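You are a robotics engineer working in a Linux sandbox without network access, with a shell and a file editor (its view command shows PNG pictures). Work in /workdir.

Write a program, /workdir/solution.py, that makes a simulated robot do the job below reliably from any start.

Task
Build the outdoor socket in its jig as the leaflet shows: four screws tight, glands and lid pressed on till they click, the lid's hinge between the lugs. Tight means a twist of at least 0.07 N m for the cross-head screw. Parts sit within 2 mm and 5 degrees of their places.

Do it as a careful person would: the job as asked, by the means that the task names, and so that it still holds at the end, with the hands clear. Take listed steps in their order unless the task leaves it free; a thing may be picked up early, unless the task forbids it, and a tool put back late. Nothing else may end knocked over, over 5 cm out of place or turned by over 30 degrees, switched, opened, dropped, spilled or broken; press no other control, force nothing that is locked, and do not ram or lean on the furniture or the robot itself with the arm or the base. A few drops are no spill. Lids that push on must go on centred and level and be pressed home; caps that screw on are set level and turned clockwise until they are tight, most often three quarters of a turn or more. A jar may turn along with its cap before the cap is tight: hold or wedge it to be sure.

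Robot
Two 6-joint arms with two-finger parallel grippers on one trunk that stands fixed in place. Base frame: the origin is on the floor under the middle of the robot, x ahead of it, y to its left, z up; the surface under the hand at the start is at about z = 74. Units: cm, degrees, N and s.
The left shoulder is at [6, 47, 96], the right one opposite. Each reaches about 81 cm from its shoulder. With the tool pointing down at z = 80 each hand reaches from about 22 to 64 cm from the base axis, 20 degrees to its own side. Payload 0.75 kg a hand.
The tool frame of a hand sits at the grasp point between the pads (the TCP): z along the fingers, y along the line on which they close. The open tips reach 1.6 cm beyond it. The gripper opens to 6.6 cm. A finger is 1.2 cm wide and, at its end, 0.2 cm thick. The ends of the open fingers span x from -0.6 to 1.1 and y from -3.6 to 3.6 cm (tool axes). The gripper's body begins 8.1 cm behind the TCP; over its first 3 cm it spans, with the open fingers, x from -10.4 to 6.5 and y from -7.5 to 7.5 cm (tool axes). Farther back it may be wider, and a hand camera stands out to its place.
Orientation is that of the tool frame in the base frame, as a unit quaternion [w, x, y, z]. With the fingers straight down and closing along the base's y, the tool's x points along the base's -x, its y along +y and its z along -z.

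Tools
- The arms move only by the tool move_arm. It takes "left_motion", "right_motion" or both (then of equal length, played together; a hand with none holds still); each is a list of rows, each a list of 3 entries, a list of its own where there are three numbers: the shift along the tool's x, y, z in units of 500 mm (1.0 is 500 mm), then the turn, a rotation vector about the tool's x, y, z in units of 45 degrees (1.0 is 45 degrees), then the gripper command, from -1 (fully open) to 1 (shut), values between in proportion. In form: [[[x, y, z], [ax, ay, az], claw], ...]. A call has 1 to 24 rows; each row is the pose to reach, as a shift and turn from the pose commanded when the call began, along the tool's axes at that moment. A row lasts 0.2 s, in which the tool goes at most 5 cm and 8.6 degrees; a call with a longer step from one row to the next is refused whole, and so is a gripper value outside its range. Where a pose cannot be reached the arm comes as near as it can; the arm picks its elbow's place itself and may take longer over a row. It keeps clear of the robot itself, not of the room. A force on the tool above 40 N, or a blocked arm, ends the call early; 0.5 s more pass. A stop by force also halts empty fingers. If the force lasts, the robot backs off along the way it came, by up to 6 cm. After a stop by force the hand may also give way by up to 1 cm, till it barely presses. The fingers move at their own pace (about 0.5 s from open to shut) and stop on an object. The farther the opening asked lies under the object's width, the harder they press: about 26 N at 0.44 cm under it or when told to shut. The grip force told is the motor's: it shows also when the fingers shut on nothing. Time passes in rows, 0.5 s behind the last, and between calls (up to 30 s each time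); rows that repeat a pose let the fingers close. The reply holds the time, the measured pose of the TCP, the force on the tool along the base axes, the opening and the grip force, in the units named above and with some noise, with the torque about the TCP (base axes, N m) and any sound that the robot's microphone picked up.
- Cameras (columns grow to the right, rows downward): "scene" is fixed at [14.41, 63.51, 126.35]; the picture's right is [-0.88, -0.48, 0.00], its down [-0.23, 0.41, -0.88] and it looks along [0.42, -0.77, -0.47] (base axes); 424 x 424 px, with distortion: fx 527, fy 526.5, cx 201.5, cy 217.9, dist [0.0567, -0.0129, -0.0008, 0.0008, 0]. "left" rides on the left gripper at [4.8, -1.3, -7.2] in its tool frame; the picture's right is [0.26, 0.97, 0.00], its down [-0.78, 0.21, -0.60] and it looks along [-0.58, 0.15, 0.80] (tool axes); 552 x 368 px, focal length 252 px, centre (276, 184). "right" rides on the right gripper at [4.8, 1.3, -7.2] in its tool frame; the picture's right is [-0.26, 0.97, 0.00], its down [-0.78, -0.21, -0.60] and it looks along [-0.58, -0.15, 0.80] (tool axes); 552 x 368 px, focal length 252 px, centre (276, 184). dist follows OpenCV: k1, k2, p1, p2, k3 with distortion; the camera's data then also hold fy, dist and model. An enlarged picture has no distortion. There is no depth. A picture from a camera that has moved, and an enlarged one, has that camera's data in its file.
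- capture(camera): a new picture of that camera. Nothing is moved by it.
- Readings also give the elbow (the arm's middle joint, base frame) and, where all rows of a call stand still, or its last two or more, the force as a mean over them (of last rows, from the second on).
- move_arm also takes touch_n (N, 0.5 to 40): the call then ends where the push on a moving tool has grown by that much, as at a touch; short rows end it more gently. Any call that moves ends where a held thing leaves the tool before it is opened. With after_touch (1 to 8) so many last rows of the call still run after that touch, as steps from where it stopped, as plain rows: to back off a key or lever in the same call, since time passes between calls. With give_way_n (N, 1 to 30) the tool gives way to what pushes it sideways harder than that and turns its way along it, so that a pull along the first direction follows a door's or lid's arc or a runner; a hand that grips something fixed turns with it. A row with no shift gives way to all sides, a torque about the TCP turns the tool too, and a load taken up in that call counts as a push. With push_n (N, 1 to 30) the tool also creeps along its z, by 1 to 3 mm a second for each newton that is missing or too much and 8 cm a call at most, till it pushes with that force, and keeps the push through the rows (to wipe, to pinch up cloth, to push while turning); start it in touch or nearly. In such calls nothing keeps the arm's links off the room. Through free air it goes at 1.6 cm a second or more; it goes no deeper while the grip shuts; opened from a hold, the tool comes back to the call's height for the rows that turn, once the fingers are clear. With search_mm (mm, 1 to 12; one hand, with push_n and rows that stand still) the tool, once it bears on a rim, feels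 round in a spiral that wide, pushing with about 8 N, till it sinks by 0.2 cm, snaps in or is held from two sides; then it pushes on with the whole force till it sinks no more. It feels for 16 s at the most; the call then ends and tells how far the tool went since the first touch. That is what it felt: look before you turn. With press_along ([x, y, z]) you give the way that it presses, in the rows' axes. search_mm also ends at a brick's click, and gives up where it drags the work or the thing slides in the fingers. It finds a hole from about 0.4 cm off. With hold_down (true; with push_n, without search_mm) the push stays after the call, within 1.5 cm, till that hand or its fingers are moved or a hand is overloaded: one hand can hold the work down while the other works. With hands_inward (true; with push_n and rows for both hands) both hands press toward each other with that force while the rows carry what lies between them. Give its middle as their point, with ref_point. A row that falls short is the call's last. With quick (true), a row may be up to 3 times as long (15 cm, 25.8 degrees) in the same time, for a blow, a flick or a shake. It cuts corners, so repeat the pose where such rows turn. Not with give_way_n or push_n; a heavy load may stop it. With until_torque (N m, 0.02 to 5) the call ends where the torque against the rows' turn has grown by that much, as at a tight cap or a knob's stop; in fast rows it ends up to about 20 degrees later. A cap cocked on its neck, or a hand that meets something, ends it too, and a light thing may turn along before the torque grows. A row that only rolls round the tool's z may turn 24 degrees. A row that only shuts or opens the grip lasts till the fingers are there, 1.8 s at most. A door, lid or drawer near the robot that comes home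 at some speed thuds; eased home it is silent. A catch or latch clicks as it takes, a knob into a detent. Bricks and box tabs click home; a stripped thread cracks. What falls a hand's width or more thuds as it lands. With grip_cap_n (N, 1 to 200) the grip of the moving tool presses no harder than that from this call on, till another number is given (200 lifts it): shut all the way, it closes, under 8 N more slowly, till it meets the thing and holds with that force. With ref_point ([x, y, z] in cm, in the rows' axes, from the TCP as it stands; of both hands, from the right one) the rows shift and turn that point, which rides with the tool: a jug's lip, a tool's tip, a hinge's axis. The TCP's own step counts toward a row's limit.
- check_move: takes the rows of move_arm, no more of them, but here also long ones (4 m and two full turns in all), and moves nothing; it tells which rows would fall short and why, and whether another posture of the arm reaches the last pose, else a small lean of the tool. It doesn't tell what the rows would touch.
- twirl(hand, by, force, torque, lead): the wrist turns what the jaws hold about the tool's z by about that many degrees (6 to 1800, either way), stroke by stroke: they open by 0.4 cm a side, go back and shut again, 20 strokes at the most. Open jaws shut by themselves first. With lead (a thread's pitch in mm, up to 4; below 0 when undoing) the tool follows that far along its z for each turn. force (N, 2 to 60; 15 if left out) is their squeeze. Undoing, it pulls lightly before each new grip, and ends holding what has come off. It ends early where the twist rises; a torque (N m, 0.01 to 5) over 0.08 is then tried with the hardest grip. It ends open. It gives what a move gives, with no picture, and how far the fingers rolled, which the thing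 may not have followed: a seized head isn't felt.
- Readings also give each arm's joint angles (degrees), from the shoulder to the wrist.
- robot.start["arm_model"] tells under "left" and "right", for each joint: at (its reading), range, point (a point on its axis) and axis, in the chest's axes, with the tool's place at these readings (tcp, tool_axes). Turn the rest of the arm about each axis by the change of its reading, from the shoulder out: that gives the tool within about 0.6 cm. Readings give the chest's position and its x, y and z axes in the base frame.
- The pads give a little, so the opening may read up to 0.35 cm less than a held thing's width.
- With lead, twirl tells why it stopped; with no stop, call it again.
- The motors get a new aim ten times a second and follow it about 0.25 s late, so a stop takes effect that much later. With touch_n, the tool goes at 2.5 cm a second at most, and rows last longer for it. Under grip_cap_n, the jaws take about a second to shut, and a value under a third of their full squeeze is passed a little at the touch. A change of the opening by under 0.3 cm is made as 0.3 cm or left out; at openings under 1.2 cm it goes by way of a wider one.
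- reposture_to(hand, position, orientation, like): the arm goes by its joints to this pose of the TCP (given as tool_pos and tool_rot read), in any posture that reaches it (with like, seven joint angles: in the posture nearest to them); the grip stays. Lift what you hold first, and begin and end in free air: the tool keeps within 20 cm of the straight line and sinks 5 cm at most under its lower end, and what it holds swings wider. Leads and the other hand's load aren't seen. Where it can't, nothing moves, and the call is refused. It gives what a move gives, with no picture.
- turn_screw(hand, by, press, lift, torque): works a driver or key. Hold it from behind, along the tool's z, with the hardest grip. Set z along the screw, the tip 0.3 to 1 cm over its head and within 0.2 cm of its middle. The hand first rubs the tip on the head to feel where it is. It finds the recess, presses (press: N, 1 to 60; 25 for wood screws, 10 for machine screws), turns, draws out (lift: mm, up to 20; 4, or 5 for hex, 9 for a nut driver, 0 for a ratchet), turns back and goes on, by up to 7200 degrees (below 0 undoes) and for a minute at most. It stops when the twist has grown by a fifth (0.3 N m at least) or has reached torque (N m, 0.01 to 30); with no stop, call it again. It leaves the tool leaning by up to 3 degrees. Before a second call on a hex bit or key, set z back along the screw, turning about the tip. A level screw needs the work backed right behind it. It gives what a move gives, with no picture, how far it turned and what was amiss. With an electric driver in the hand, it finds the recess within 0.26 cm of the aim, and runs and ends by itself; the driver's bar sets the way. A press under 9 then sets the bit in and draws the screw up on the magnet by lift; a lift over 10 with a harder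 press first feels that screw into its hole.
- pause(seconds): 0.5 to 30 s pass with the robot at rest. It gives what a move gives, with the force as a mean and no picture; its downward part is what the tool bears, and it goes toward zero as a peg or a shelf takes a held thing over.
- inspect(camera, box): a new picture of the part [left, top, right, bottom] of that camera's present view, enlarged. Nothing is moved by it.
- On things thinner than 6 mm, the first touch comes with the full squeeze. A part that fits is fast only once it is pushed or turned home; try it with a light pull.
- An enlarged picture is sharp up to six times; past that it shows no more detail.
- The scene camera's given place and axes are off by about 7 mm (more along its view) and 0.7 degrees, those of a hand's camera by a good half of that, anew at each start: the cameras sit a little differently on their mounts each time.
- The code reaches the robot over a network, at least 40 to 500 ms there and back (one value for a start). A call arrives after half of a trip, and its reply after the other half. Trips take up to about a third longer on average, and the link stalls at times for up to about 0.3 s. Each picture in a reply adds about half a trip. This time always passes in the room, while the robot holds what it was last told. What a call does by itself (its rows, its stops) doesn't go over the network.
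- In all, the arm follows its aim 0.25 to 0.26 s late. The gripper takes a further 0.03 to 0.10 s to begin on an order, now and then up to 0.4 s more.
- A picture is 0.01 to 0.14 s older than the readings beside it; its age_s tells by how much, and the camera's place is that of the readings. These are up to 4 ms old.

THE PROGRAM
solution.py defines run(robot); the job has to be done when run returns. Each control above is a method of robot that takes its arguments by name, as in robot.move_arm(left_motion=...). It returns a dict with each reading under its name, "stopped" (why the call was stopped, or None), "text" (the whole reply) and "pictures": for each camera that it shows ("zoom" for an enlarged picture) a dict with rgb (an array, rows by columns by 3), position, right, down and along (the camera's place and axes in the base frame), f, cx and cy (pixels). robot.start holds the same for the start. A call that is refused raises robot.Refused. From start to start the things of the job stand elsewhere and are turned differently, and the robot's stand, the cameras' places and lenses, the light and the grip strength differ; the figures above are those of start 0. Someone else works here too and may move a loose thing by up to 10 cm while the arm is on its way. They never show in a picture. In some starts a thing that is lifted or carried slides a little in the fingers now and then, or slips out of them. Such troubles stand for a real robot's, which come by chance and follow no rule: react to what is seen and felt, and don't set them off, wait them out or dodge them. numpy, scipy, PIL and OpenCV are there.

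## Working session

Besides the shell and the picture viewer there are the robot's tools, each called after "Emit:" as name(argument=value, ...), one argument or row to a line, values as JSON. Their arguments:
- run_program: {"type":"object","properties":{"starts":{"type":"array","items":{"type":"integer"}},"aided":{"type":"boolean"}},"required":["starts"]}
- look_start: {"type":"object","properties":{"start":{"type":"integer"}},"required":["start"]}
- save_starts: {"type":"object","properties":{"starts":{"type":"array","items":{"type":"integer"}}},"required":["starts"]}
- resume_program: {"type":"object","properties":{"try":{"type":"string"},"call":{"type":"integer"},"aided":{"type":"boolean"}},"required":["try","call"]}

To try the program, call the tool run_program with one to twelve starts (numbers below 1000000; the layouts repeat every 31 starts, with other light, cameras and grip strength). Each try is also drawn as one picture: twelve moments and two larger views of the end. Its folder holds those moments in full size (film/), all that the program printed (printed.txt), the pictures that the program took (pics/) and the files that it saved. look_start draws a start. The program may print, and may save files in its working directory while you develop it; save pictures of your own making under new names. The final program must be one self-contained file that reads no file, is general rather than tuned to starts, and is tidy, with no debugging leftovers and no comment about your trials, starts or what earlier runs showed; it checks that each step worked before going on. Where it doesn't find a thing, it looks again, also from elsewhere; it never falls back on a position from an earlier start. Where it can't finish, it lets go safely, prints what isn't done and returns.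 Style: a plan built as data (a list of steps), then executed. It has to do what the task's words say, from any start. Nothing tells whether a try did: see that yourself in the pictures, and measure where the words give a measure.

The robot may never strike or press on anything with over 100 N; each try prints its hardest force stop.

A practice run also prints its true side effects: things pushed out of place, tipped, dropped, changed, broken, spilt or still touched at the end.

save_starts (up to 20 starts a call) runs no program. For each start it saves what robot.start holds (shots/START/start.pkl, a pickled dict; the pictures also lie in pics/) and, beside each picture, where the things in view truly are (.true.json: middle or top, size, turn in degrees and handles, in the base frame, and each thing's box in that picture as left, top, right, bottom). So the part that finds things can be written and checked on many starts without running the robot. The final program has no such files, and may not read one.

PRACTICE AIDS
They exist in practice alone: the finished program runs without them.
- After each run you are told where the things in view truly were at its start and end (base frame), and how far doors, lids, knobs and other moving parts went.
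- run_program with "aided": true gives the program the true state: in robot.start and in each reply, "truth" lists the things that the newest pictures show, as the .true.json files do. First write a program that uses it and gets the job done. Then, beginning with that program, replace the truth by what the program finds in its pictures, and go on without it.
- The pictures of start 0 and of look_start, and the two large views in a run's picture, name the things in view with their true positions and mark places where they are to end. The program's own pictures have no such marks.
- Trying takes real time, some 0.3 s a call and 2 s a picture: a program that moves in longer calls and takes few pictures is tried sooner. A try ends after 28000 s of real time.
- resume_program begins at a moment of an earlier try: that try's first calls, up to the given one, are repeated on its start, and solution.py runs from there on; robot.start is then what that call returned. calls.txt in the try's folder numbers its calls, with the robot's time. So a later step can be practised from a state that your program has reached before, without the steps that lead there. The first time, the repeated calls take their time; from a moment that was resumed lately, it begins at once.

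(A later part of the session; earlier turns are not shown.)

```bash
cd /workdir; cat src/40_parts.py src/50_arm.py
```

```text
# ---------------------------------------------------------------- the things

HOLE = 2.29          # the screw holes lie this far off both axes
BOX_HEIGHT = 5.0
GLAND_HEIGHT = 1.92  # of the gland holes' middle in the box
PLATE = 75.4         # height of the jig's plate
GLAND_PLACES = [(2.05, y, 0) for y in (-3.5, 3.72)]                  # on the stand
SCREW_PLACES = [(-2.19, y, 0.9) for y in (5.5, 1.9, -1.7, -5.3)]


def make_jig():
    inner, outer, leg, top = 3.075, 3.83, 1.905, 5.61
    solids = [Solid(bevelled(6.16, 6.16, TABLE - PLATE - 0.1, 0, 0.15), 'slate', 1)]
    section = [(inner, 0), (outer, 0), (outer, top), (inner + 0.24, top), (inner, top - 0.52)]
    for sx, sy in CORNERS:
        bolt = lathe([(0.465, 0), (0.38, 0.09), (0.14, 0.15)], 16, (sx * 5.14, sy * 5.14))
        wall = np.array([(a, b, z) for a, z in section for b in (leg, a)])
        solids += [Solid(bolt, 'bright', 1), Solid(wall * (sx, sy, 1), 'steel'),
                   Solid(wall[:, [1, 0, 2]] * (sx, sy, 1), 'steel')]
    return Shape(solids)


def make_box():
    inner, outline = 2.705, rounded(3, 3, 0.55)
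    solids, marks, mouth = [Solid(prism(outline, 0, 0.3), 'white', 1)], [], []
    wall = np.vstack([outline[outline[:, 0] >= np.abs(outline[:, 1]) - 1e-6], [(inner, inner), (inner, -inner)]])
    arc = ring(0.44, 16, (HOLE, HOLE))[12:7:-1]
    boss = np.vstack([[(inner, HOLE - 0.44)], arc, [(HOLE - 0.44, inner)]])
    for k in range(4):
        F = turned(Z * 90 * k)
        solids.append(Solid(apply(F, prism(wall, 0, BOX_HEIGHT)), 'white', 1))
        solids.append(Solid(apply(F, prism(np.vstack([boss, [(inner, inner)]]), 0, BOX_HEIGHT)), 'white', 0))
        marks.append(Mark(ring(0.2, 16, (HOLE, HOLE)), BOX_HEIGHT, 'hole', F))
        mouth.append(boss @ F[:2, :2].T)
    marks.append(Mark(np.vstack(mouth), BOX_HEIGHT, 'hole'))
    for side in (-1, 1):
        F = pose(Z * GLAND_HEIGHT, rot(X * 90 * side))
        marks += [Mark(ring(0.97, 24), 3, 'plain', F), Mark(ring(0.97, 24), -inner, 'plain', F)]
    return Shape(solids, marks)


def make_strip():
    marks = [Mark(ring(0.25, 16, (1.11 * i, 0.41 * j)), 1.4, 'hole') for i in (-1, 0, 1) for j in (-1, 1)]
    marks += [Mark(ring(0.22, 16, (1.11 * i, 0)), 0.8, 'hole', pose(Z * 0.56, rot(X * 90 * j)))
              for i in (-1, 0, 1) for j in (-1, 1)]
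    return Shape([Solid(bevelled(1.7, 0.8, 0, 1.4, 0.12), 'white', 1)], marks)


def make_gasket():
    holes = [ring(2.6, 48)] + [ring(0.287, 16, (HOLE * sx, HOLE * sy)) for sx, sy in CORNERS]
    return Shape([Solid(prism(rounded(3, 3, 0.59), 0, 0.2), 'black', 1)],
                 [Mark(h, 0.2, 'black', depth=0.2, inside=False) for h in holes])


def make_insert():
    """Its origin lies on the underside of the flange."""
    solids = [Solid(prism(rounded(3, 3, 0.6), 0, 0.4), 'blue'), Solid(lathe([(2.31, 0.4), (2.31, 1.11)], 48), 'blue'),
              Solid(lathe([(2.0, -2.9), (2.0, 0)], 12), 'black', 0)]
    solids += [Solid(bevelled(0.4, 0.16, 0.3, 1.5, 0.1, (2.8, 1.2 * s)), 'blue', 1) for s in (-1, 1)]
    return Shape(solids, [Mark(ring(0.227, 16, (HOLE * sx, HOLE * sy)), 0.4, 'blue', inside=False) for sx, sy in CORNERS])


def make_lid():
    return Shape([Solid(lathe([(2.65, 0), (2.65, 0.8), (2.605, 0.905), (2.5, 0.95)], 48), 'blue', 1),
                  Solid(bevelled(0.42, 0.91, 0.37, 1.15, 0.12, (2.72, 0)), 'blue', 1),
                  Solid(bevelled(0.6, 0.87, 0.3, 0.74, 0.05, (-2.58, 0)), 'blue', 1)])


def make_gland():
    """Its origin lies on its shoulder; the thread points down."""
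    flange = np.vstack([ring(1.19, 6, phase=a) for a in (-9, 9)])
    return Shape([Solid(lathe([(1.155, 0.45), (1.155, 0.86), (0.97, 1.18), (0.48, 1.33), (0.37, 1.38)]), 'white', 1),
                  Solid(prism(flange, 0, 0.45), 'white', 1), Solid(lathe([(0.9, -0.9), (0.9, 0)], 24), 'white', 1)],
                 [Mark(ring(0.37, 20), 1.38, 'plain')])


def make_screw():
    """Its origin lies on top of its head."""
    return Shape([Solid(lathe([(0.45, -0.3), (0.45, -0.08), (0.38, 0)], 24), 'bright', 1),
                  Solid(lathe([(0.2, -2.0), (0.2, -0.3)], 12), 'bright', 0)])


def make_driver():
    """Its origin is the tip of its bit."""
    solids = [Solid(bevelled(2.08, 2.1, 11.37, 22, 0.75), 'blue', 1),
              Solid(lathe([(0.7, 8.6), (1.37, 9.68), (1.37, 11.4)], 24), 'black', 1),
              Solid(prism(rounded(1.53, 0.37, 0, (-1.53, 0)), 10.2, 11.0), 'red', 1),
              Solid(lathe([(0.05, 0), (0.3, 0.8), (0.3, 8.6)], 12), 'steel', 0)]
    return Shape(solids, [Mark(rounded(1.5, 3.09), 2.1, 'black', pose(Z * 15.9, rot(X * 90 * s))) for s in (-1, 1)])


def make_block():
    """The tool block with the hand driver in it, about the hole for the electric one."""
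    return Shape([Solid(prism(rounded(3.5, 9.5, 0, (0, -4.2)), -7, 0), 'wood', 1),
                  Solid(lathe([(0.9, 2.2), (1.6, 9), (1.2, 12.6)], 16, (0, -8.35)), 'yellow', 1)],
                 [Mark(ring(0.55, 24), 0, 'hole')])


@functools.lru_cache(maxsize=8)
def make_fingers(opening):
    """The fingers in the tool's frame.  Only their straight front part gives an outline."""
    solids = []
    for s in (-1, 1):
        def section(back):
            return [(x, s * (opening / 2 + y), 1.6 - back) for x in (-0.11 - 0.36 * back, 0.86 + 0.205 * back)
                    for y in (0.1 * back, 0.23 + 0.432 * back)]
        root = [(x, s * (opening / 2 + y), z) for x, z in ((-2.7, -4.3), (2.9, -3.7), (2.9, -4.8), (2.1, -6.8), (-2.1, -6.8))
                for y in (0.6, 2.7)]
        solids += [Solid(section(0) + section(3.6), 'black', 1), Solid(section(3.5) + root, 'black', 0)]
    return Shape(solids)


JIG, BOX, STRIP, GASKET, INSERT, LID = make_jig(), make_box(), make_strip(), make_gasket(), make_insert(), make_lid()
GLAND, SCREW, DRIVER, BLOCK = make_gland(), make_screw(), make_driver(), make_block()
STAND = Shape([Solid(prism(rounded(4.5, 8.5), -1.3, 0), 'brown', 1)])
FULL_STAND = Shape(STAND.solids + [Solid(s.points + p, 'white', 1) for p in GLAND_PLACES for s in GLAND.solids[:2]]
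                   + [Solid(SCREW.solids[0].points + p, 'bright', 1) for p in SCREW_PLACES])
REST = Shape([Solid(prism(rounded(*half), -1.3, -0.4), 'wood', 0) for half in ((4, 2), (2, 4))])

# ---------------------------------------------------------------- the arms

class Trouble(Exception):
    """A step did not go as it should."""


class Slipped(Trouble):
    """What the hand held has left it."""


OPEN = 6.6
TIP = np.array([0.375, 0, 1.6])          # between the fingers' ends, in the tool's frame
TOOL_AXES = np.array([[0.0, 0, 1], [0, 1, 0], [-1, 0, 0]])
# Joints: heading, upper arm's pitch, elbow's bend, forearm's roll, wrist's pitch, wrist's roll.
JOINT_LOW = np.array([-170, -175, 12, -175, -100, -175.0])
JOINT_HIGH = np.array([170, -9.5, 140, 175, 121, 175.0])
FRICTION = np.array([0.35, 0.72, 0.5, 0.15, 0.2, 0.25])      # half of each joint's dead band
SAG = np.array([0, 0.65, -0.25, 0, 0.35, 0])                 # where each rests, from its aim
STIFFNESS = np.array([125.0, 440, 390, 100, 200, 60])        # N cm per degree


def about(axis, angle):
    c, s = math.cos(math.radians(angle)), math.sin(math.radians(angle))
    return np.array([[[1, 0, 0], [0, c, -s], [0, s, c]], [[c, 0, s], [0, 1, 0], [-s, 0, c]],
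                     [[c, -s, 0], [s, c, 0], [0, 0, 1]]][axis])


class Arm:
    """One arm, steered by its joints so that their friction and softness can be made up for.

    The hand truly lies a little off the pose that the motors read: `shift` and `tilt` hold the
    difference, as last seen through its camera.
    """

    def __init__(self, robot, side):
        self.robot, self.side = robot, side
        self.sign = 1 if side == 'right' else -1
        model = robot.start['arm_model'][side]
        points = np.array(model['point'])
        self.shoulder = points[1] + robot.start['chest position']
        self.upper, self.fore = norm(points[3] - points[1]), norm(points[5] - points[3])
        self.hand = norm(model['tcp'] - points[5])
        self.shift, self.tilt = np.zeros(3), np.eye(3)
        self.lens = self.mount = self.camera = None
        self.held = self.grip = self.grasped = None
        self.heard = ''
        self.read(robot.start)
        self.aim, self.claw = self.q.copy(), -1.0
        self.sag, self.way = SAG.copy(), np.zeros(6)
        self.sighted = self.q + 100

    # ---- kinematics

    def read(self, reply):
        w, x, y, z = reply[self.side + '_tool_rot']
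        self.reading = pose(reply[self.side + '_tool_pos'], Rotation.from_quat([x, y, z, w]).as_matrix())
        wrist = np.array(reply[self.side + '_joint angles'][4:]) * (self.sign, 1, self.sign)
        self.q = min(self.postures(self.reading), key=lambda q: np.abs(wrap(q[3:] - wrist)).sum())
        self.width = reply[self.side + '_grip_width']
        self.force = np.array(reply.get(self.side + '_mean force', reply[self.side + '_wrist_force']))

    def true(self, reading):
        return pose(reading[:3, 3] + self.shift, self.tilt @ reading[:3, :3])

    @property
    def T(self):
        return self.true(self.reading)

    def links(self, q):
        """The tool's pose as it would be read, and a point on each joint's axis with the axis."""
        base = about(2, q[0])
        elbow = self.shoulder + base @ about(1, q[1])[:, 0] * self.upper
        fore = base @ about(1, q[1] + q[2])
        wrist = elbow + fore[:, 0] * self.fore
        rolled = fore @ about(0, q[3])
        hand = rolled @ about(1, q[4]) @ about(0, q[5])
        points = np.array([self.shoulder, self.shoulder, elbow, wrist, wrist, wrist])
        axes = np.array([Z, base[:, 1], base[:, 1], fore[:, 0], rolled[:, 1], hand[:, 0]])
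        return pose(wrist + hand[:, 0] * self.hand, hand @ TOOL_AXES), points, axes

    def tool(self, q):
        return self.true(self.links(q)[0])

    def postures(self, reading):
        """The two sets of joint angles that give a reading, whether the joints allow them or not."""
        x, y, z = reading[:3, 3] - reading[:3, 2] * self.hand - self.shoulder
        c = (x * x + y * y + z * z - self.upper ** 2 - self.fore ** 2) / (2 * self.upper * self.fore)
        bend = math.acos(min(max(c, -1), 1))
        pitch = -math.atan2(z, math.hypot(x, y)) - math.atan2(
            self.fore * math.sin(bend), self.upper + self.fore * math.cos(bend))
        arm = [math.degrees(a) for a in (math.atan2(y, x), pitch, bend)]
        W = (about(2, arm[0]) @ about(1, arm[1] + arm[2])).T @ reading[:3, :3] @ TOOL_AXES.T
        a, b, c = np.degrees([math.atan2(W[1, 0], -W[2, 0]), math.acos(min(max(W[0, 0], -1), 1)),
                              math.atan2(W[0, 1], W[0, 2])])
        return np.array([arm + [a, b, c], arm + [wrap(a + 180), -b, wrap(c + 180)]])

    def solve(self, T, near=None, spare=0.0):
        """Joint angles for a tool pose, the wrist as near to `near` as may be; None if there are none."""
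        near = self.q if near is None else near
        both = self.postures(pose(T[:3, 3] - self.shift, self.tilt.T @ T[:3, :3]))
        spare = spare * np.array([1, 1, 2, 2, 1, 2])
        both = both[np.all((both > JOINT_LOW + spare) & (both < JOINT_HIGH - spare), 1)]
        return min(both, key=lambda q: np.abs(q - near)[3:] @ (1, 1, 0.3), default=None)

    def line(self, T, step=1.0, q=None):
        """Joint angles along the straight way to a pose."""
        path = [self.q if q is None else q]
        start = self.tool(path[0])
        d = untwist(inv(start) @ T)
        count = int(np.ceil(max(norm(d[:3]) / step, norm(d[3:]) / (3 * step), 1e-3)))
        for k in range(1, count + 1):
            path.append(self.solve(start @ twist(d * k / count), path[-1]))
            if path[-1] is None or np.abs(path[-1] - path[-2]).max() > 40:
                raise Trouble('the %s arm cannot go straight to where it should' % self.side)
        return path[1:]

    def give(self, q, force, point):
        """How far the joints yield to a force that the tool exerts at a point of its frame."""
        T, points, axes = self.links(q)
        return np.sum(axes * np.cross(apply(T, point) - points, force), 1) / STIFFNESS

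    def doubt(self):
        """By how many cm and degrees the hand's pose may be off, from how it has moved since it was corrected."""
        moved = np.abs(self.q - self.sighted) @ (1, 1, 0.6, 0.3, 0.3, 0.2)
        return min(0.05 + 0.015 * moved, 1.0), min(0.3 + 0.03 * moved, 3.0)

    def off(self, T, point=TIP):
        """From where a point of the tool would be at pose T to where it is."""
        return apply(self.T, point) - apply(T, point)

    # ---- moves

    def rows(self, aims):
        start = inv(self.links(self.aim)[0])
        steps = [untwist(start @ self.links(q)[0]) for q in aims]
        for last, d in zip(steps, steps[1:]):
            d[3:] = min(d[3:], d[3:] - 360 * unit(d[3:]), key=lambda turn: norm(turn - last[3:]))
        return {self.side + '_motion': [[(d[:3] / 50).tolist(), (d[3:] / 45).tolist(), float(self.claw)]
                                        for d in steps]}

    def allowed(self, aims):
        """Whether the robot lets the arm through these joint angles."""
        return 'short' not in self.robot.check_move(**self.rows(aims))['text']

    def send(self, aims, rest=1, **options):
        """Has the motors run through these joint angles.  Tells why they stopped early, if so."""
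        path = [self.aim]
        for q in aims:
            for pieces in itertools.count(1):
                piece = [path[-1] + (q - path[-1]) * k / pieces for k in range(pieces + 1)]
                tools = [self.links(p)[0] for p in piece]
                steps = np.array([untwist(inv(a) @ b) for a, b in zip(tools, tools[1:])])
                if norm(steps[:, :3], axis=1).max() < 4.5 and norm(steps[:, 3:], axis=1).max() < 8:
                    break
            path += piece[1:]
        path = path[1:] + path[-1:] * rest
        for part in np.array_split(path, (len(path) + 23) // 24):
            reply = self.robot.move_arm(**self.rows(part), **options)
            self.read(reply)
            self.aim = part[-1].copy()
            self.heard += reply['text']
            if reply['stopped']:
                self.aim = self.q.copy()
            if self.held and self.width < self.grasped - 0.6:
                lost, self.held = self.held, None
                lost.T = None
                raise Slipped('the %s slipped out of the fingers' % lost.name)
            if reply['stopped']:
                return reply['stopped']
            if 'out of reach' in reply['text']:
                self.reset()
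                raise Trouble('the %s arm fell short of a pose' % self.side)
        return None

    def reset(self):
        """Makes the pose that is commanded the one that is read."""
        x, y, z, w = Rotation.from_matrix(self.reading[:3, :3]).as_quat()
        self.aim = self.q.copy()
        self.read(self.robot.reposture_to(hand=self.side, position=self.reading[:3, 3].tolist(),
                                          orientation=[w, x, y, z]))

    def follow(self, path, learn=0.6, rest=1, **options):
        """Runs the joints along a path, each aimed ahead by its friction and its sag."""
        start, last, aims = self.q, self.q, []
        way = np.where(np.abs(path[-1] - start) > 0.05, np.sign(path[-1] - start), 0)
        for k, q in enumerate(path):
            moving = np.abs(q - last) > 0.25
            way = np.where(moving, np.sign(q - last), way)
            last = np.where(moving, q, last)
            aims += [p + way * FRICTION - self.sag for p in ([start, q] if k == 0 else [q])]
        stopped = self.send(aims, rest, **options)
        if not stopped:
            moved = np.abs(np.array(path) - start).max(0) > 0.3
            self.sag += learn * np.clip(self.q - path[-1], -1.5, 1.5) * moved
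        self.way = way
        return stopped

    def go(self, T, step=1.0, **options):
        return self.follow(self.line(T, step), **options)

    def settle(self, T, way=-Z, point=TIP, within=0.08, tries=5):
        """Comes to rest at T with every joint last turned as it will turn when going on along `way`."""
        q = self.line(T)[-1]
        back = self.line(pose(-way * 0.7) @ T, q=q)[-1] - q
        back = np.where(back < 0, -1, 1) * np.maximum(np.abs(back), 0.4)
        for _ in range(tries):
            lead = self.line(self.tool(q + back))
            stopped = self.follow(lead + [q + back * k for k in (1, 0.65, 0.35, 0.15, 0)], learn=0.7, rest=2)
            if stopped:
                raise Trouble('the %s arm was stopped: %s' % (self.side, stopped))
            off = self.off(T, point)
            if norm(off - way * (off @ way) * 0.6) < within:
                break

    def feel(self, T, way, beyond, point=TIP, force=3.0, step=0.2):
        """Goes on along `way` to T and `beyond`, in steps, till it meets that force.  Gives how far short of T it is."""
        short, free = -self.off(T, point) @ way, self.force
        for left in np.arange(short - step, -beyond - step, -step):
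            q = self.line(pose(-way * left) @ T)[-1]
            self.way = np.where(np.abs(q - self.q) > 0.5, np.sign(q - self.q), self.way)
            stopped = self.send([q + self.way * FRICTION - self.sag], rest=2)
            short = -self.off(T, point) @ way
            print('   feel left %.2f short %.2f' % (left, short), self.off(T, point).round(2), (self.force - free).round(1))  # DEV
            if stopped or (free - self.force) @ way > force or short - left > 0.6 + force / 12:
                break
        return short

    def push(self, forces, point=TIP, T=None, rest=3):
        """Exerts these forces in turn at a point of the tool, which stays at T or where it is."""
        q = self.q if T is None else self.line(T)[-1]
        loads = [self.give(q, force, point) for force in forces]
        return self.send([q - self.sag + d + np.clip(2 * d, -0.7 * FRICTION, 0.7 * FRICTION) for d in loads], rest)

    def jaws(self, opening, squeeze=200):
        """Sets the opening; 0 shuts the fingers with at most that force."""
        self.claw = float(np.clip(1 - 2 * opening / OPEN, -1, 1))
        for _ in range(4):
            before = self.width
            self.send([self.aim], rest=4, grip_cap_n=squeeze)
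            if abs(self.width - opening) < 0.15 or abs(self.width - before) < 0.05:
                break
```

```bash
cd /workdir; cat src/60_cell.py src/70_eyes.py
```

```text
# ---------------------------------------------------------------- the bench

class Thing:
    """Something on the bench.  `height` is that of its origin where it is first found.

    It looks the same again after a turn by `period`; 0 stands for any turn.
    """

    def __init__(self, name, shape, height, colour=None, period=360):
        self.name, self.shape, self.height = name, shape, height
        self.colour, self.period, self.look = colour, period, shape
        self.radius = norm(shape.points - shape.centre, axis=1).max()
        self.T = None
        self.fixed = False
        self.holds = []
        spots = np.vstack([np.linspace(s.a, s.b, 9).reshape(-1, 3) for s in shape.solids])
        self.spots = spots[np.unique((spots / min(1.5, self.radius / 2)).round(), axis=0, return_index=True)[1]]

    @property
    def middle(self):
        return apply(self.T, self.shape.centre)

    def put(self, T):
        """Notes where the thing lies, and with it all that comes with it."""
        self.T = T
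        for thing, place in self.holds:
            thing.T = None if T is None else T @ place


class Grip:
    """A way to hold a part: the fingers' ends meet it `ahead` of its axis at height z."""

    def __init__(self, width, opening, z, heading, lean, flipped, ahead=0.0, cost=0.0):
        R = pointing(heading, lean) @ rot(Z * 180 * flipped)
        self.T = pose(rot(Z * heading) @ (ahead, 0, z) - R @ TIP, R)
        self.width, self.opening, self.lean, self.flipped = width, opening, lean, flipped
        self.cost = cost + lean / 60


def grips(width, opening, z, headings, leans, ahead=(0,), plain=0.0):
    """All of these grips.  `ahead` is given per degree of lean; `plain` is the cost of an unflipped hand."""
    return [Grip(width, opening, z, heading, lean, flipped, share * lean, (not flipped) * plain + 4 * share)
            for heading in headings for lean in leans for flipped in (True, False) for share in ahead
            if lean or not share]


class Part(Thing):
    """A part of the socket.  `seat` is its place in the jig; it comes there along its axis from `lift` away."""

    def __init__(self, name, shape, height, colour, period, seat, lift, ways, squeeze=200, gap=0.15):
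        super().__init__(name, shape, height, colour, period)
        self.seat, self.lift, self.grips, self.squeeze, self.gap = seat, lift, ways, squeeze, gap
        self.round = shape is GLAND

    def alike(self, T):
        """The poses that are as good as T."""
        return [T @ turned(Z * a) for a in np.arange(0, 360, 7.5 if self.round else self.period)]


@functools.lru_cache(maxsize=32)
def hand_cloud(opening, sign):
    """Balls (x, y, z, radius) that cover the gripper, in the tool's frame."""
    balls = []
    for back in np.r_[0:4.6:0.3, 5, 5.8, 7]:
        xs = np.linspace(max(-0.11 - 0.36 * back, -2.8), 0.86 + 0.205 * back + 0.8 * (back > 4.6), 3)
        ys = np.linspace(min(0.1 * back, 0.6), min(0.23 + 0.432 * back, 2.7), 2 + (back > 1.5))
        balls += [(x, s * (opening / 2 + y), 1.6 - back, 0) for x in xs for s in (-1, 1) for y in ys]
    balls += [(x, y, z, 0.7) for x in (-2.1, 2.9) for y in np.linspace(-7.6, 7.6, 9) for z in (-6.8, -9.2)]
    balls += [(x, y, z, 0.8) for x, z in ((-6, -8.4), (-8.2, -8.2), (-10.4, -8.2), (-11.3, -10.5), (-10, -13.4), (-7, -13.4))
              for y in (-2.4, 0, 2.4)]
    balls += [(-1, 0, z, 4.2) for z in (-11.5, -14.5, -17.5, -20)] + [(5, 1.3 * sign, -7.7, 2.0)]
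    return np.array(balls)


class Bench:
    """The two arms among the things, and how they get about without touching any."""

    def __init__(self, robot):
        self.robot = robot
        self.left, self.right = self.arms = Arm(robot, 'left'), Arm(robot, 'right')
        leans, sides = (0, 8, 15, 22, 29, 36, 44, 52), (0, 90, 180, 270)
        abeam = [side + turn for side in (0, 180) for turn in (-40, -20, 0, 20, 40)]
        self.jig = Thing('jig', JIG, PLATE, 'dark', 90)
        self.stand = Thing('stand', STAND, TABLE + 1.3, 'brown')
        self.stand.look = FULL_STAND
        self.driver = Thing('electric driver', DRIVER, TABLE + 0.6, 'blue')
        self.block = Thing('tool block', BLOCK, TABLE + 7)
        self.rest = Thing('gasket rest', REST, TABLE + 1.3)
        self.box = Part('box', BOX, TABLE, 'white', 180, np.eye(4), 7.2,
                        grips(6.0, OPEN, 3.9, sides, leans, (0, 0.03), 0.6))
        self.strip = Part('terminal strip', STRIP, TABLE, 'white', 180, pose(Z * 0.3), 6.5,
                          grips(1.6, 2.6, 0.85, (0, 180), leans, (0, 0.045)) + grips(3.4, 4.6, 0.6, (90, 270), leans), gap=-0.8)
        self.glands = [Part(side + ' gland', GLAND, TABLE + 1.3, 'white', 60, pose((0, 3 * s, GLAND_HEIGHT), rot(X * -90 * s)),
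                            2.2, grips(2.3, 2.9, 0.9, (0,), (30, 37, 44, 51, 58, 64)), gap=0.05) for side, s in (('right', -1), ('left', 1))]
        self.gasket = Part('gasket', GASKET, TABLE + 1.3, 'dark', 90, pose(Z * BOX_HEIGHT), 2.5,
                           grips(6.0, OPEN, 0.1, sides, leans, plain=0.3), 8)
        self.insert = Part('insert', INSERT, TABLE + 2.9, 'blue', 360, pose(Z * (BOX_HEIGHT + 0.2)), 4.8,
                           grips(4.62, 5.8, 0.75, abeam, leans, plain=0.3))
        self.lid = Part('lid', LID, TABLE, 'blue', 360, pose(Z * (BOX_HEIGHT + 0.7)), 3.0,
                        grips(5.3, OPEN, 0.35, abeam, leans, plain=0.3), gap=0.0)
        self.screws = [Thing('screw %d' % (k + 1), SCREW, TABLE + 2.2, None, 0) for k in range(4)]
        self.stand.holds = [(t, pose(p)) for t, p in zip(self.glands + self.screws, GLAND_PLACES + SCREW_PLACES)]
        self.driver.holds = [(self.block, pose(Z * 6.4))]
        self.gasket.holds = [(self.rest, np.eye(4))]
        self.things = [self.jig, self.stand, self.driver, self.box, self.insert, self.lid, self.gasket, self.strip,
                       *self.glands, *self.screws, self.block, self.rest]

    def other(self, arm):
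        return self.left if arm is self.right else self.right

    def placed(self, *but):
        """The things that are known to lie somewhere."""
        return [t for t in self.things if t.T is not None and t not in but and all(t is not arm.held for arm in self.arms)]

    @staticmethod
    def balls(arm, q, opening, carried=True):
        T = arm.tool(q)
        elbow, wrist = arm.links(q)[1][2:4] + arm.shift
        cloud = hand_cloud(round(opening, 1), arm.sign)
        parts = [np.c_[apply(T, cloud[:, :3]), cloud[:, 3]], np.c_[np.linspace(wrist, elbow, 7)[1:], np.full(6, 4.5)]]
        if carried and arm.held:
            parts.append(np.c_[apply(T @ arm.grip, arm.held.spots), np.full(len(arm.held.spots), 0.3)])
        return np.vstack(parts)

    @staticmethod
    def room(balls, obstacles, tips=True):
        """The least gap between the balls and the table, the back of the bench or an obstacle."""
        P, r = balls[:, :3], balls[:, 3]
        low = P[:, 2] - TABLE - r + (not tips) * (r == 0) * 5
        gap = min(low.min(), (BACK + 0.3 * (P[:, 2] - TABLE) - P[:, 0] - r).min(), 5.0)
        for thing in obstacles:
            near = norm(P - thing.middle, axis=1) < thing.radius + r + max(gap, 0)
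            if near.any():
                gap = min(gap, (thing.shape.distance(apply(inv(thing.T), P[near])) - r[near]).min())
        return gap

    def clear(self, arm, path, margin):
        """Whether the arm keeps its distance from everything along a path; less of it at both ends."""
        obstacles = self.placed()
        other = self.other(arm)
        theirs = cKDTree(self.balls(other, other.q, other.width)[:, :3])

        def gap(q):
            balls = self.balls(arm, q, arm.width)
            return min(self.room(balls, obstacles), (theirs.query(balls[::4, :3])[0] - balls[::4, 3]).min() - 6)

        ends = [(q, gap(q)) for q in (path[0], path[-1])]
        for q in path[1:-1:3] + path[2:-1:3] + path[3:-1:3]:
            if gap(q) < min([margin] + [g - 0.25 + 0.08 * np.abs(q - end).max() for end, g in ends]):
                return False
        return True

    def routes(self, arm, goal):
        """Ways to a posture, the plainest first: each is a list of postures to pass."""
        def raised(q, up, back):
            T = arm.tool(q)
            inward = unit((arm.shoulder - T[:3, 3]) * (1, 1, 0))
            return arm.solve(pose(Z * up + inward * back - T[:3, 2] * 2 * (back > 0)) @ T, q)

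        yield [goal]
        lifts = [(3, 0), (6, 0), (4, 4), (10, 4), (3, 10), (16, 8), (10, 14), (22, 14)]
        for a, b in sorted(itertools.product(range(len(lifts)), repeat=2), key=sum):
            yield [raised(arm.q, *lifts[a]), raised(goal, *lifts[b]), goal]
        draw = np.random.default_rng(0)
        for _ in range(250):
            first, last = (raised(q, *lifts[draw.integers(len(lifts))]) for q in (arm.q, goal))
            if first is not None and last is not None:
                via = (first + last) / 2 + draw.normal(size=6) * (15, 15, 15, 35, 25, 35) - (0, 18, 0, 0, 0, 0)
                yield [first, np.clip(via, JOINT_LOW + 5, JOINT_HIGH - 5), last, goal]

    def travel(self, arm, T, margin=2.0):
        """Takes the hand to a pose or a posture through free air."""
        goal = arm.solve(T) if T.ndim == 2 else T
        if goal is None:
            raise Trouble('the %s arm does not reach where it should' % arm.side)
        other = self.other(arm)
        if norm(other.T[:3, 3] - arm.tool(goal)[:3, 3]) < 32 and not other.held:
            self.park(other)
        refusals = 0
        for route in self.routes(arm, goal):
            if any(q is None for q in route):
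                continue
            path = [arm.q]
            for q in route:
                count = int(np.abs((q - path[-1]) * (1, 1, 0.7, 0.4, 0.4, 0.3)).max() / 1.6) + 1
                path += list(np.linspace(path[-1], q, count + 1)[1:])
            if not self.clear(arm, path, margin):
                continue
            if not arm.allowed(path[:0:-len(path) // 20 - 1][::-1]):
                refusals += 1
                if refusals > 8:
                    break
                continue
            stopped = arm.follow(path[1:2] + path[2:-3:2] + path[max(len(path) - 3, 2):], rest=2)
            if stopped:
                raise Trouble('the %s arm was stopped on its way: %s' % (arm.side, stopped))
            return
        raise Trouble('there is no free way for the %s arm' % arm.side)

    def park(self, arm):
        T = pose((28, -30 * arm.sign, 106), pointing(20 * arm.sign, 5))
        if norm(arm.off(T)) > 4:
            self.travel(arm, T)

# ---------------------------------------------------------------- looking

# Where a hand goes to look over the bench: side, TCP, heading and lean.
LOOKOUTS = [('right', (33, -12, 105), 0, 0), ('right', (36, -27, 106), 0, 0), ('left', (33, 12, 105), 0, 0),
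            ('left', (38, 25, 104), 0, 0), ('right', (42, -8, 103), 10, 8), ('left', (46, 12, 103), -10, 8),
            ('right', (26, -14, 106), 0, -10), ('left', (25, 20, 106), 0, -10), ('left', (34, 4, 102), -30, 10),
            ('right', (34, -4, 102), 35, 10), ('right', (32, -24, 105), -25, 5), ('left', (34, 26, 104), 25, 5)]
SURE = 0.62      # share of its outline that a thing must show


def colour_masks(rgb, table):
    """Which pixels are blue, white, dark or brown beside the table's wood."""
    c = np.log(rgb + 8)
    c -= np.median(c[table], 0)
    cool, light, green = c[..., 2] - c[..., 0], c[..., 1], c[..., 2] - c[..., 1]
    blue = (cool > 1.0) & (green > 0.55)
    return {'blue': blue, 'white': (cool > 0.22) & (light > -0.55) & ~blue,
            'dark': (cool > 0) & (light < -0.55) & ~blue,
            'brown': (light < -0.5) & (c[..., 0] - light > 0.03) & (cool < 0.45)}


class Eyes(Bench):
    """Finds the things in the pictures of the hands' cameras."""

    def __init__(self, robot):
        super().__init__(robot)
        for arm in self.arms:
            arm.lens = Picture(robot.start['pictures'][arm.side])
            arm.camera = inv(arm.reading) @ arm.lens.T
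            self.calibrate(arm, arm.lens)

    @staticmethod
    def calibrate(arm, pic):
        """Finds how the camera sits on the hand from the outline of the fingers."""
        fit = refine(pic, make_fingers(arm.width), inv(arm.camera), prior=spread(0.6, 1.0, 0.8, 1.0),
                     widths=(12, 8, 4, 2, 1, 0.8), spacing=2)
        if fit.score > 0.5:
            arm.camera = inv(fit.T)

    def snap(self, arm, points=None, margin=0.5):
        """A new picture, enlarged on these points."""
        box = np.r_[0, 0, arm.lens.size]
        if points is not None:
            C = apply(inv(arm.T @ arm.camera), points)
            u = np.clip(arm.lens.pixels(C), 0, arm.lens.size)
            half = (u.max(0) - u.min(0)) / 2 + margin * arm.lens.f / max(C[:, 2].mean(), 3)
            half = np.clip((half / arm.lens.size).max(), 1 / 12, 0.5) * arm.lens.size
            middle = np.clip((u.max(0) + u.min(0)) / 2, half, arm.lens.size - half)
            box = np.r_[middle - half, middle + half]
        pic = Picture(self.robot.inspect(camera=arm.side, box=[int(round(v)) for v in box])['pictures']['zoom'])
        if arm.mount is None:
            arm.mount = inv(arm.reading) @ pic.T
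        arm.reading = pic.T @ inv(arm.mount)
        return pic

    def around(self, arm, thing, T):
        """The shapes that may hide a thing at T or lie behind it, in the camera's frame."""
        view = inv(arm.T @ arm.camera)
        shapes = [(make_fingers(round(arm.width, 2)), inv(arm.camera))]
        sight = apply(view @ T, thing.shape.centre)
        things = [(t, t.T) for t in self.placed(*(t for t, _ in thing.holds))]
        for t, place in things + [(a.held, a.T @ a.grip) for a in self.arms if a.held]:
            centre = apply(view @ place, t.shape.centre)
            spans = np.degrees(t.radius / norm(centre) + thing.radius / norm(sight))
            if t is not thing and angle_between(centre, sight) < 1.2 * spans:
                shapes.append((t.shape, view @ place))
        return shapes

    def match(self, arm, pic, thing, guesses, reach, prior):
        """The pose within `reach` of one of the guesses that suits the picture best, in the camera's frame."""
        view = inv(arm.T @ arm.camera)
        scale = pic.f / max(apply(view @ guesses[0], thing.shape.centre)[2], 3)
        grain = float(np.clip(0.03 * thing.radius * scale, 1, 6))
        others = self.around(arm, thing, guesses[0])
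        starts = [(view @ T, view @ T) for T in guesses]
        width = max(0.6 * reach * scale, 2)
        if width > 2.5 * grain or len(guesses) > 3:
            starts = sweep(pic, thing.look, [T for T, _ in starts], reach * scale, others, grain, keep=3)
            width = 2.2 * grain
        widths = np.geomspace(width, max(0.6 * grain, 1), 3)
        fits = [(refine(pic, thing.look, T, others, prior, mean, widths), mean) for T, mean in starts]
        if not fits:
            return Fit(view @ guesses[0])
        best, mean = max(fits, key=lambda f: f[0].score * f[0].count / (f[0].count + 15))
        best = refine(pic, thing.look, best.T, others, prior, mean, (max(0.35 * grain, 1.2), 1.2), spacing=3)
        whole = pic.pixels(apply(best.T, thing.spots))
        hidden = cast(others, pic.rays(whole))[0] < apply(best.T, thing.shape.centre)[2] - thing.radius
        best.shown = np.mean(pic.holds(whole) & ~hidden)
        return best

    @staticmethod
    def anchor(arm, thing, fit, height=None):
        """Corrects the hand's pose by a thing that lies level at a known height, and a loose thing's pose by it."""
        seen = arm.T @ arm.camera @ fit.T
        arm.sighted = arm.q
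        if thing.fixed:
            error = thing.T[:3, :3] @ seen[:3, :3].T
            arm.tilt = (error if thing.period else swing(seen[:3, 2], thing.T[:3, 2])) @ arm.tilt
            arm.shift += thing.T[:3, 3] - (arm.T @ arm.camera @ fit.T)[:3, 3]
        else:
            arm.tilt = swing(seen[:3, 2], Z) @ arm.tilt
            arm.shift[2] += (thing.T[2, 3] if height is None else height) - (arm.T @ arm.camera @ fit.T)[2, 3]
            thing.put(levelled(arm.T @ arm.camera @ fit.T))

    def locate(self, arm, thing, slack=0.0, turn=0.0, sure=SURE):
        """Looks at a thing that should lie within `slack` cm and `turn` degrees of where it is thought to."""
        cm, degrees = arm.doubt()
        reach = 2 * cm + slack + np.radians(degrees) * norm(thing.middle - arm.T[:3, 3])
        pic = self.snap(arm, apply(thing.T, thing.look.points), reach + 0.2)
        yaws = np.arange(-(turn // 8), turn // 8 + 1) * 8 if thing.period else [0]
        prior = spread(reach / 2, reach / 2, degrees, degrees + turn / 2)
        fit = self.match(arm, pic, thing, [thing.T @ turned(Z * a) for a in yaws], reach, prior)
        found = fit.score > sure and fit.count > 40
        if found:
            self.anchor(arm, thing, fit)
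        return found

    def regard(self, arm, slack=0.1, turn=1.0):
        """Looks how the part lies in the fingers."""
        thing = arm.held
        for reach, degrees in ((2 * slack, turn), (0.8, 10)):
            T = arm.T @ arm.grip
            pic = self.snap(arm, apply(T, thing.shape.points), reach + 0.2)
            fit = self.match(arm, pic, thing, [T], reach, spread(reach / 2, reach / 2, degrees, degrees))
            if fit.score > SURE and fit.count > 40:
                arm.grip = arm.camera @ fit.T
                return True
        return False

    def spots(self, arm, pic, thing):
        """Places on the bench where the picture has a patch of the thing's colour and size."""
        view, cell = inv(arm.T @ arm.camera), 0.5
        grid = np.stack(np.meshgrid(np.arange(20, BACK, cell), np.arange(-44, 44, cell), indexing='ij'), -1)

        def pixels(z):
            return pic.pixels(apply(view, np.dstack([grid, np.full(grid.shape[:2], z)])))

        rays = pic.rays(np.mgrid[2:pic.size[1]:4, 2:pic.size[0]:4].reshape(2, -1).T[:, ::-1])
        hidden = cast([(make_fingers(round(arm.width, 2)), inv(arm.camera))] +
                      [(t.shape, view @ t.T) for t in self.placed(thing) if t.colour], rays)[2] >= 0
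        hidden = cv2.dilate(hidden.reshape((pic.size[1] + 1) // 4, -1).astype(np.uint8), np.ones((3, 3)))
        hidden = cv2.resize(hidden, tuple(pic.size), interpolation=cv2.INTER_NEAREST) > 0
        u = pixels(TABLE)
        u = u[pic.holds(u)].astype(int)
        u = u[~hidden[u[:, 1], u[:, 0]]]
        if len(u) < 50:
            return []
        mask = colour_masks(pic.smooth, (u[:, 1], u[:, 0]))[thing.colour] & ~hidden
        body = thing.shape.solids[0].points
        u = pixels(thing.height + body[:, 2].mean()).astype(np.float32)
        top = cv2.remap(mask.astype(np.float32), u[..., 0], u[..., 1], cv2.INTER_LINEAR)
        size = np.sqrt(np.prod(np.ptp(body[:, :2], axis=0))) / cell
        top = cv2.morphologyEx(top, cv2.MORPH_CLOSE, np.ones((int(min(size, 10)) | 1,) * 2), borderValue=0)
        patch = cv2.GaussianBlur(top, (0, 0), 0.35 * size) - 0.8 * cv2.GaussianBlur(top, (0, 0), 0.9 * size)
        found = []
        while len(found) < 5 and patch.max() > 0.09:
            place = grid[np.unravel_index(patch.argmax(), patch.shape)]
            patch[norm(grid - place, axis=2) < max(size * cell, 3)] = 0
            found.append(flat(*place, thing.height))
        return found

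    @staticmethod
    def spun(thing, T, step):
        """The pose T turned about its own axis in all the ways that look different."""
        return [T @ turned(Z * a) for a in np.arange(0, thing.period or 1, step)]

    def likely(self, arm, pic, thing):
        """Poses at which a wide picture may show the thing, the best first."""
        fits = [self.match(arm, pic, thing, self.spun(thing, T, 12), 1 + 0.4 * thing.radius, spread(3, 1.5, 3, 10))
                for T in self.spots(arm, pic, thing)]
        fits = sorted((f for f in fits if f.shown > 0.6 and f.score > 0.4), key=lambda f: -f.score)
        return [arm.T @ arm.camera @ f.T for f in fits[:2]]

    def discover(self, arm, pic, thing):
        """Looks for a thing in a wide picture, and makes sure of it in an enlarged one."""
        for T in self.likely(arm, pic, thing):
            close = self.snap(arm, apply(T, thing.shape.points), 1.2)
            fit = self.match(arm, close, thing, self.spun(thing, T, 10), 1.0, spread(3, 3, 1 + arm.doubt()[1], 10))
            seen = arm.T @ arm.camera @ fit.T
            upright = angle_between(seen[:3, 2], Z) < 10 and abs(seen[2, 3] - thing.height) < 3.5
            if fit.score > SURE and fit.shown > 0.6 and upright:
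                self.anchor(arm, thing, fit, thing.height)
                return True
        return False

    def search(self, things, lookouts=LOOKOUTS):
        """Looks over the bench from one place after another till all of these things are found."""
        for side, position, heading, lean in lookouts:
            if all(t.T is not None for t in things):
                return
            arm = getattr(self, side)
            self.travel(arm, pose(position, pointing(heading, lean)))
            pic = self.snap(arm)
            if self.jig.fixed and self.in_view(arm, self.jig):
                self.locate(arm, self.jig, sure=0.55)
            for thing in things:
                if thing.T is None and self.discover(arm, pic, thing) and thing is self.jig:
                    self.square_up(arm)
        lost = [t.name for t in things if t.T is None]
        if lost:
            raise Trouble('could not find the ' + ', the '.join(lost))

    def square_up(self, arm):
        """Takes the jig, which is bolted square to the bench, as the measure of all directions."""
        turn = rot(Z * -wrap(yaw_of(self.jig.T), 90))
        arm.tilt = turn @ arm.tilt
        self.jig.T = pose(arm.T[:3, 3] + turn @ (self.jig.T - arm.T)[:3, 3])
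        self.jig.fixed = True

    @staticmethod
    def in_view(arm, thing):
        C = apply(inv(arm.T @ arm.camera), thing.middle)
        return C[2] > 5 and arm.lens.holds(arm.lens.pixels(C), 0)
```

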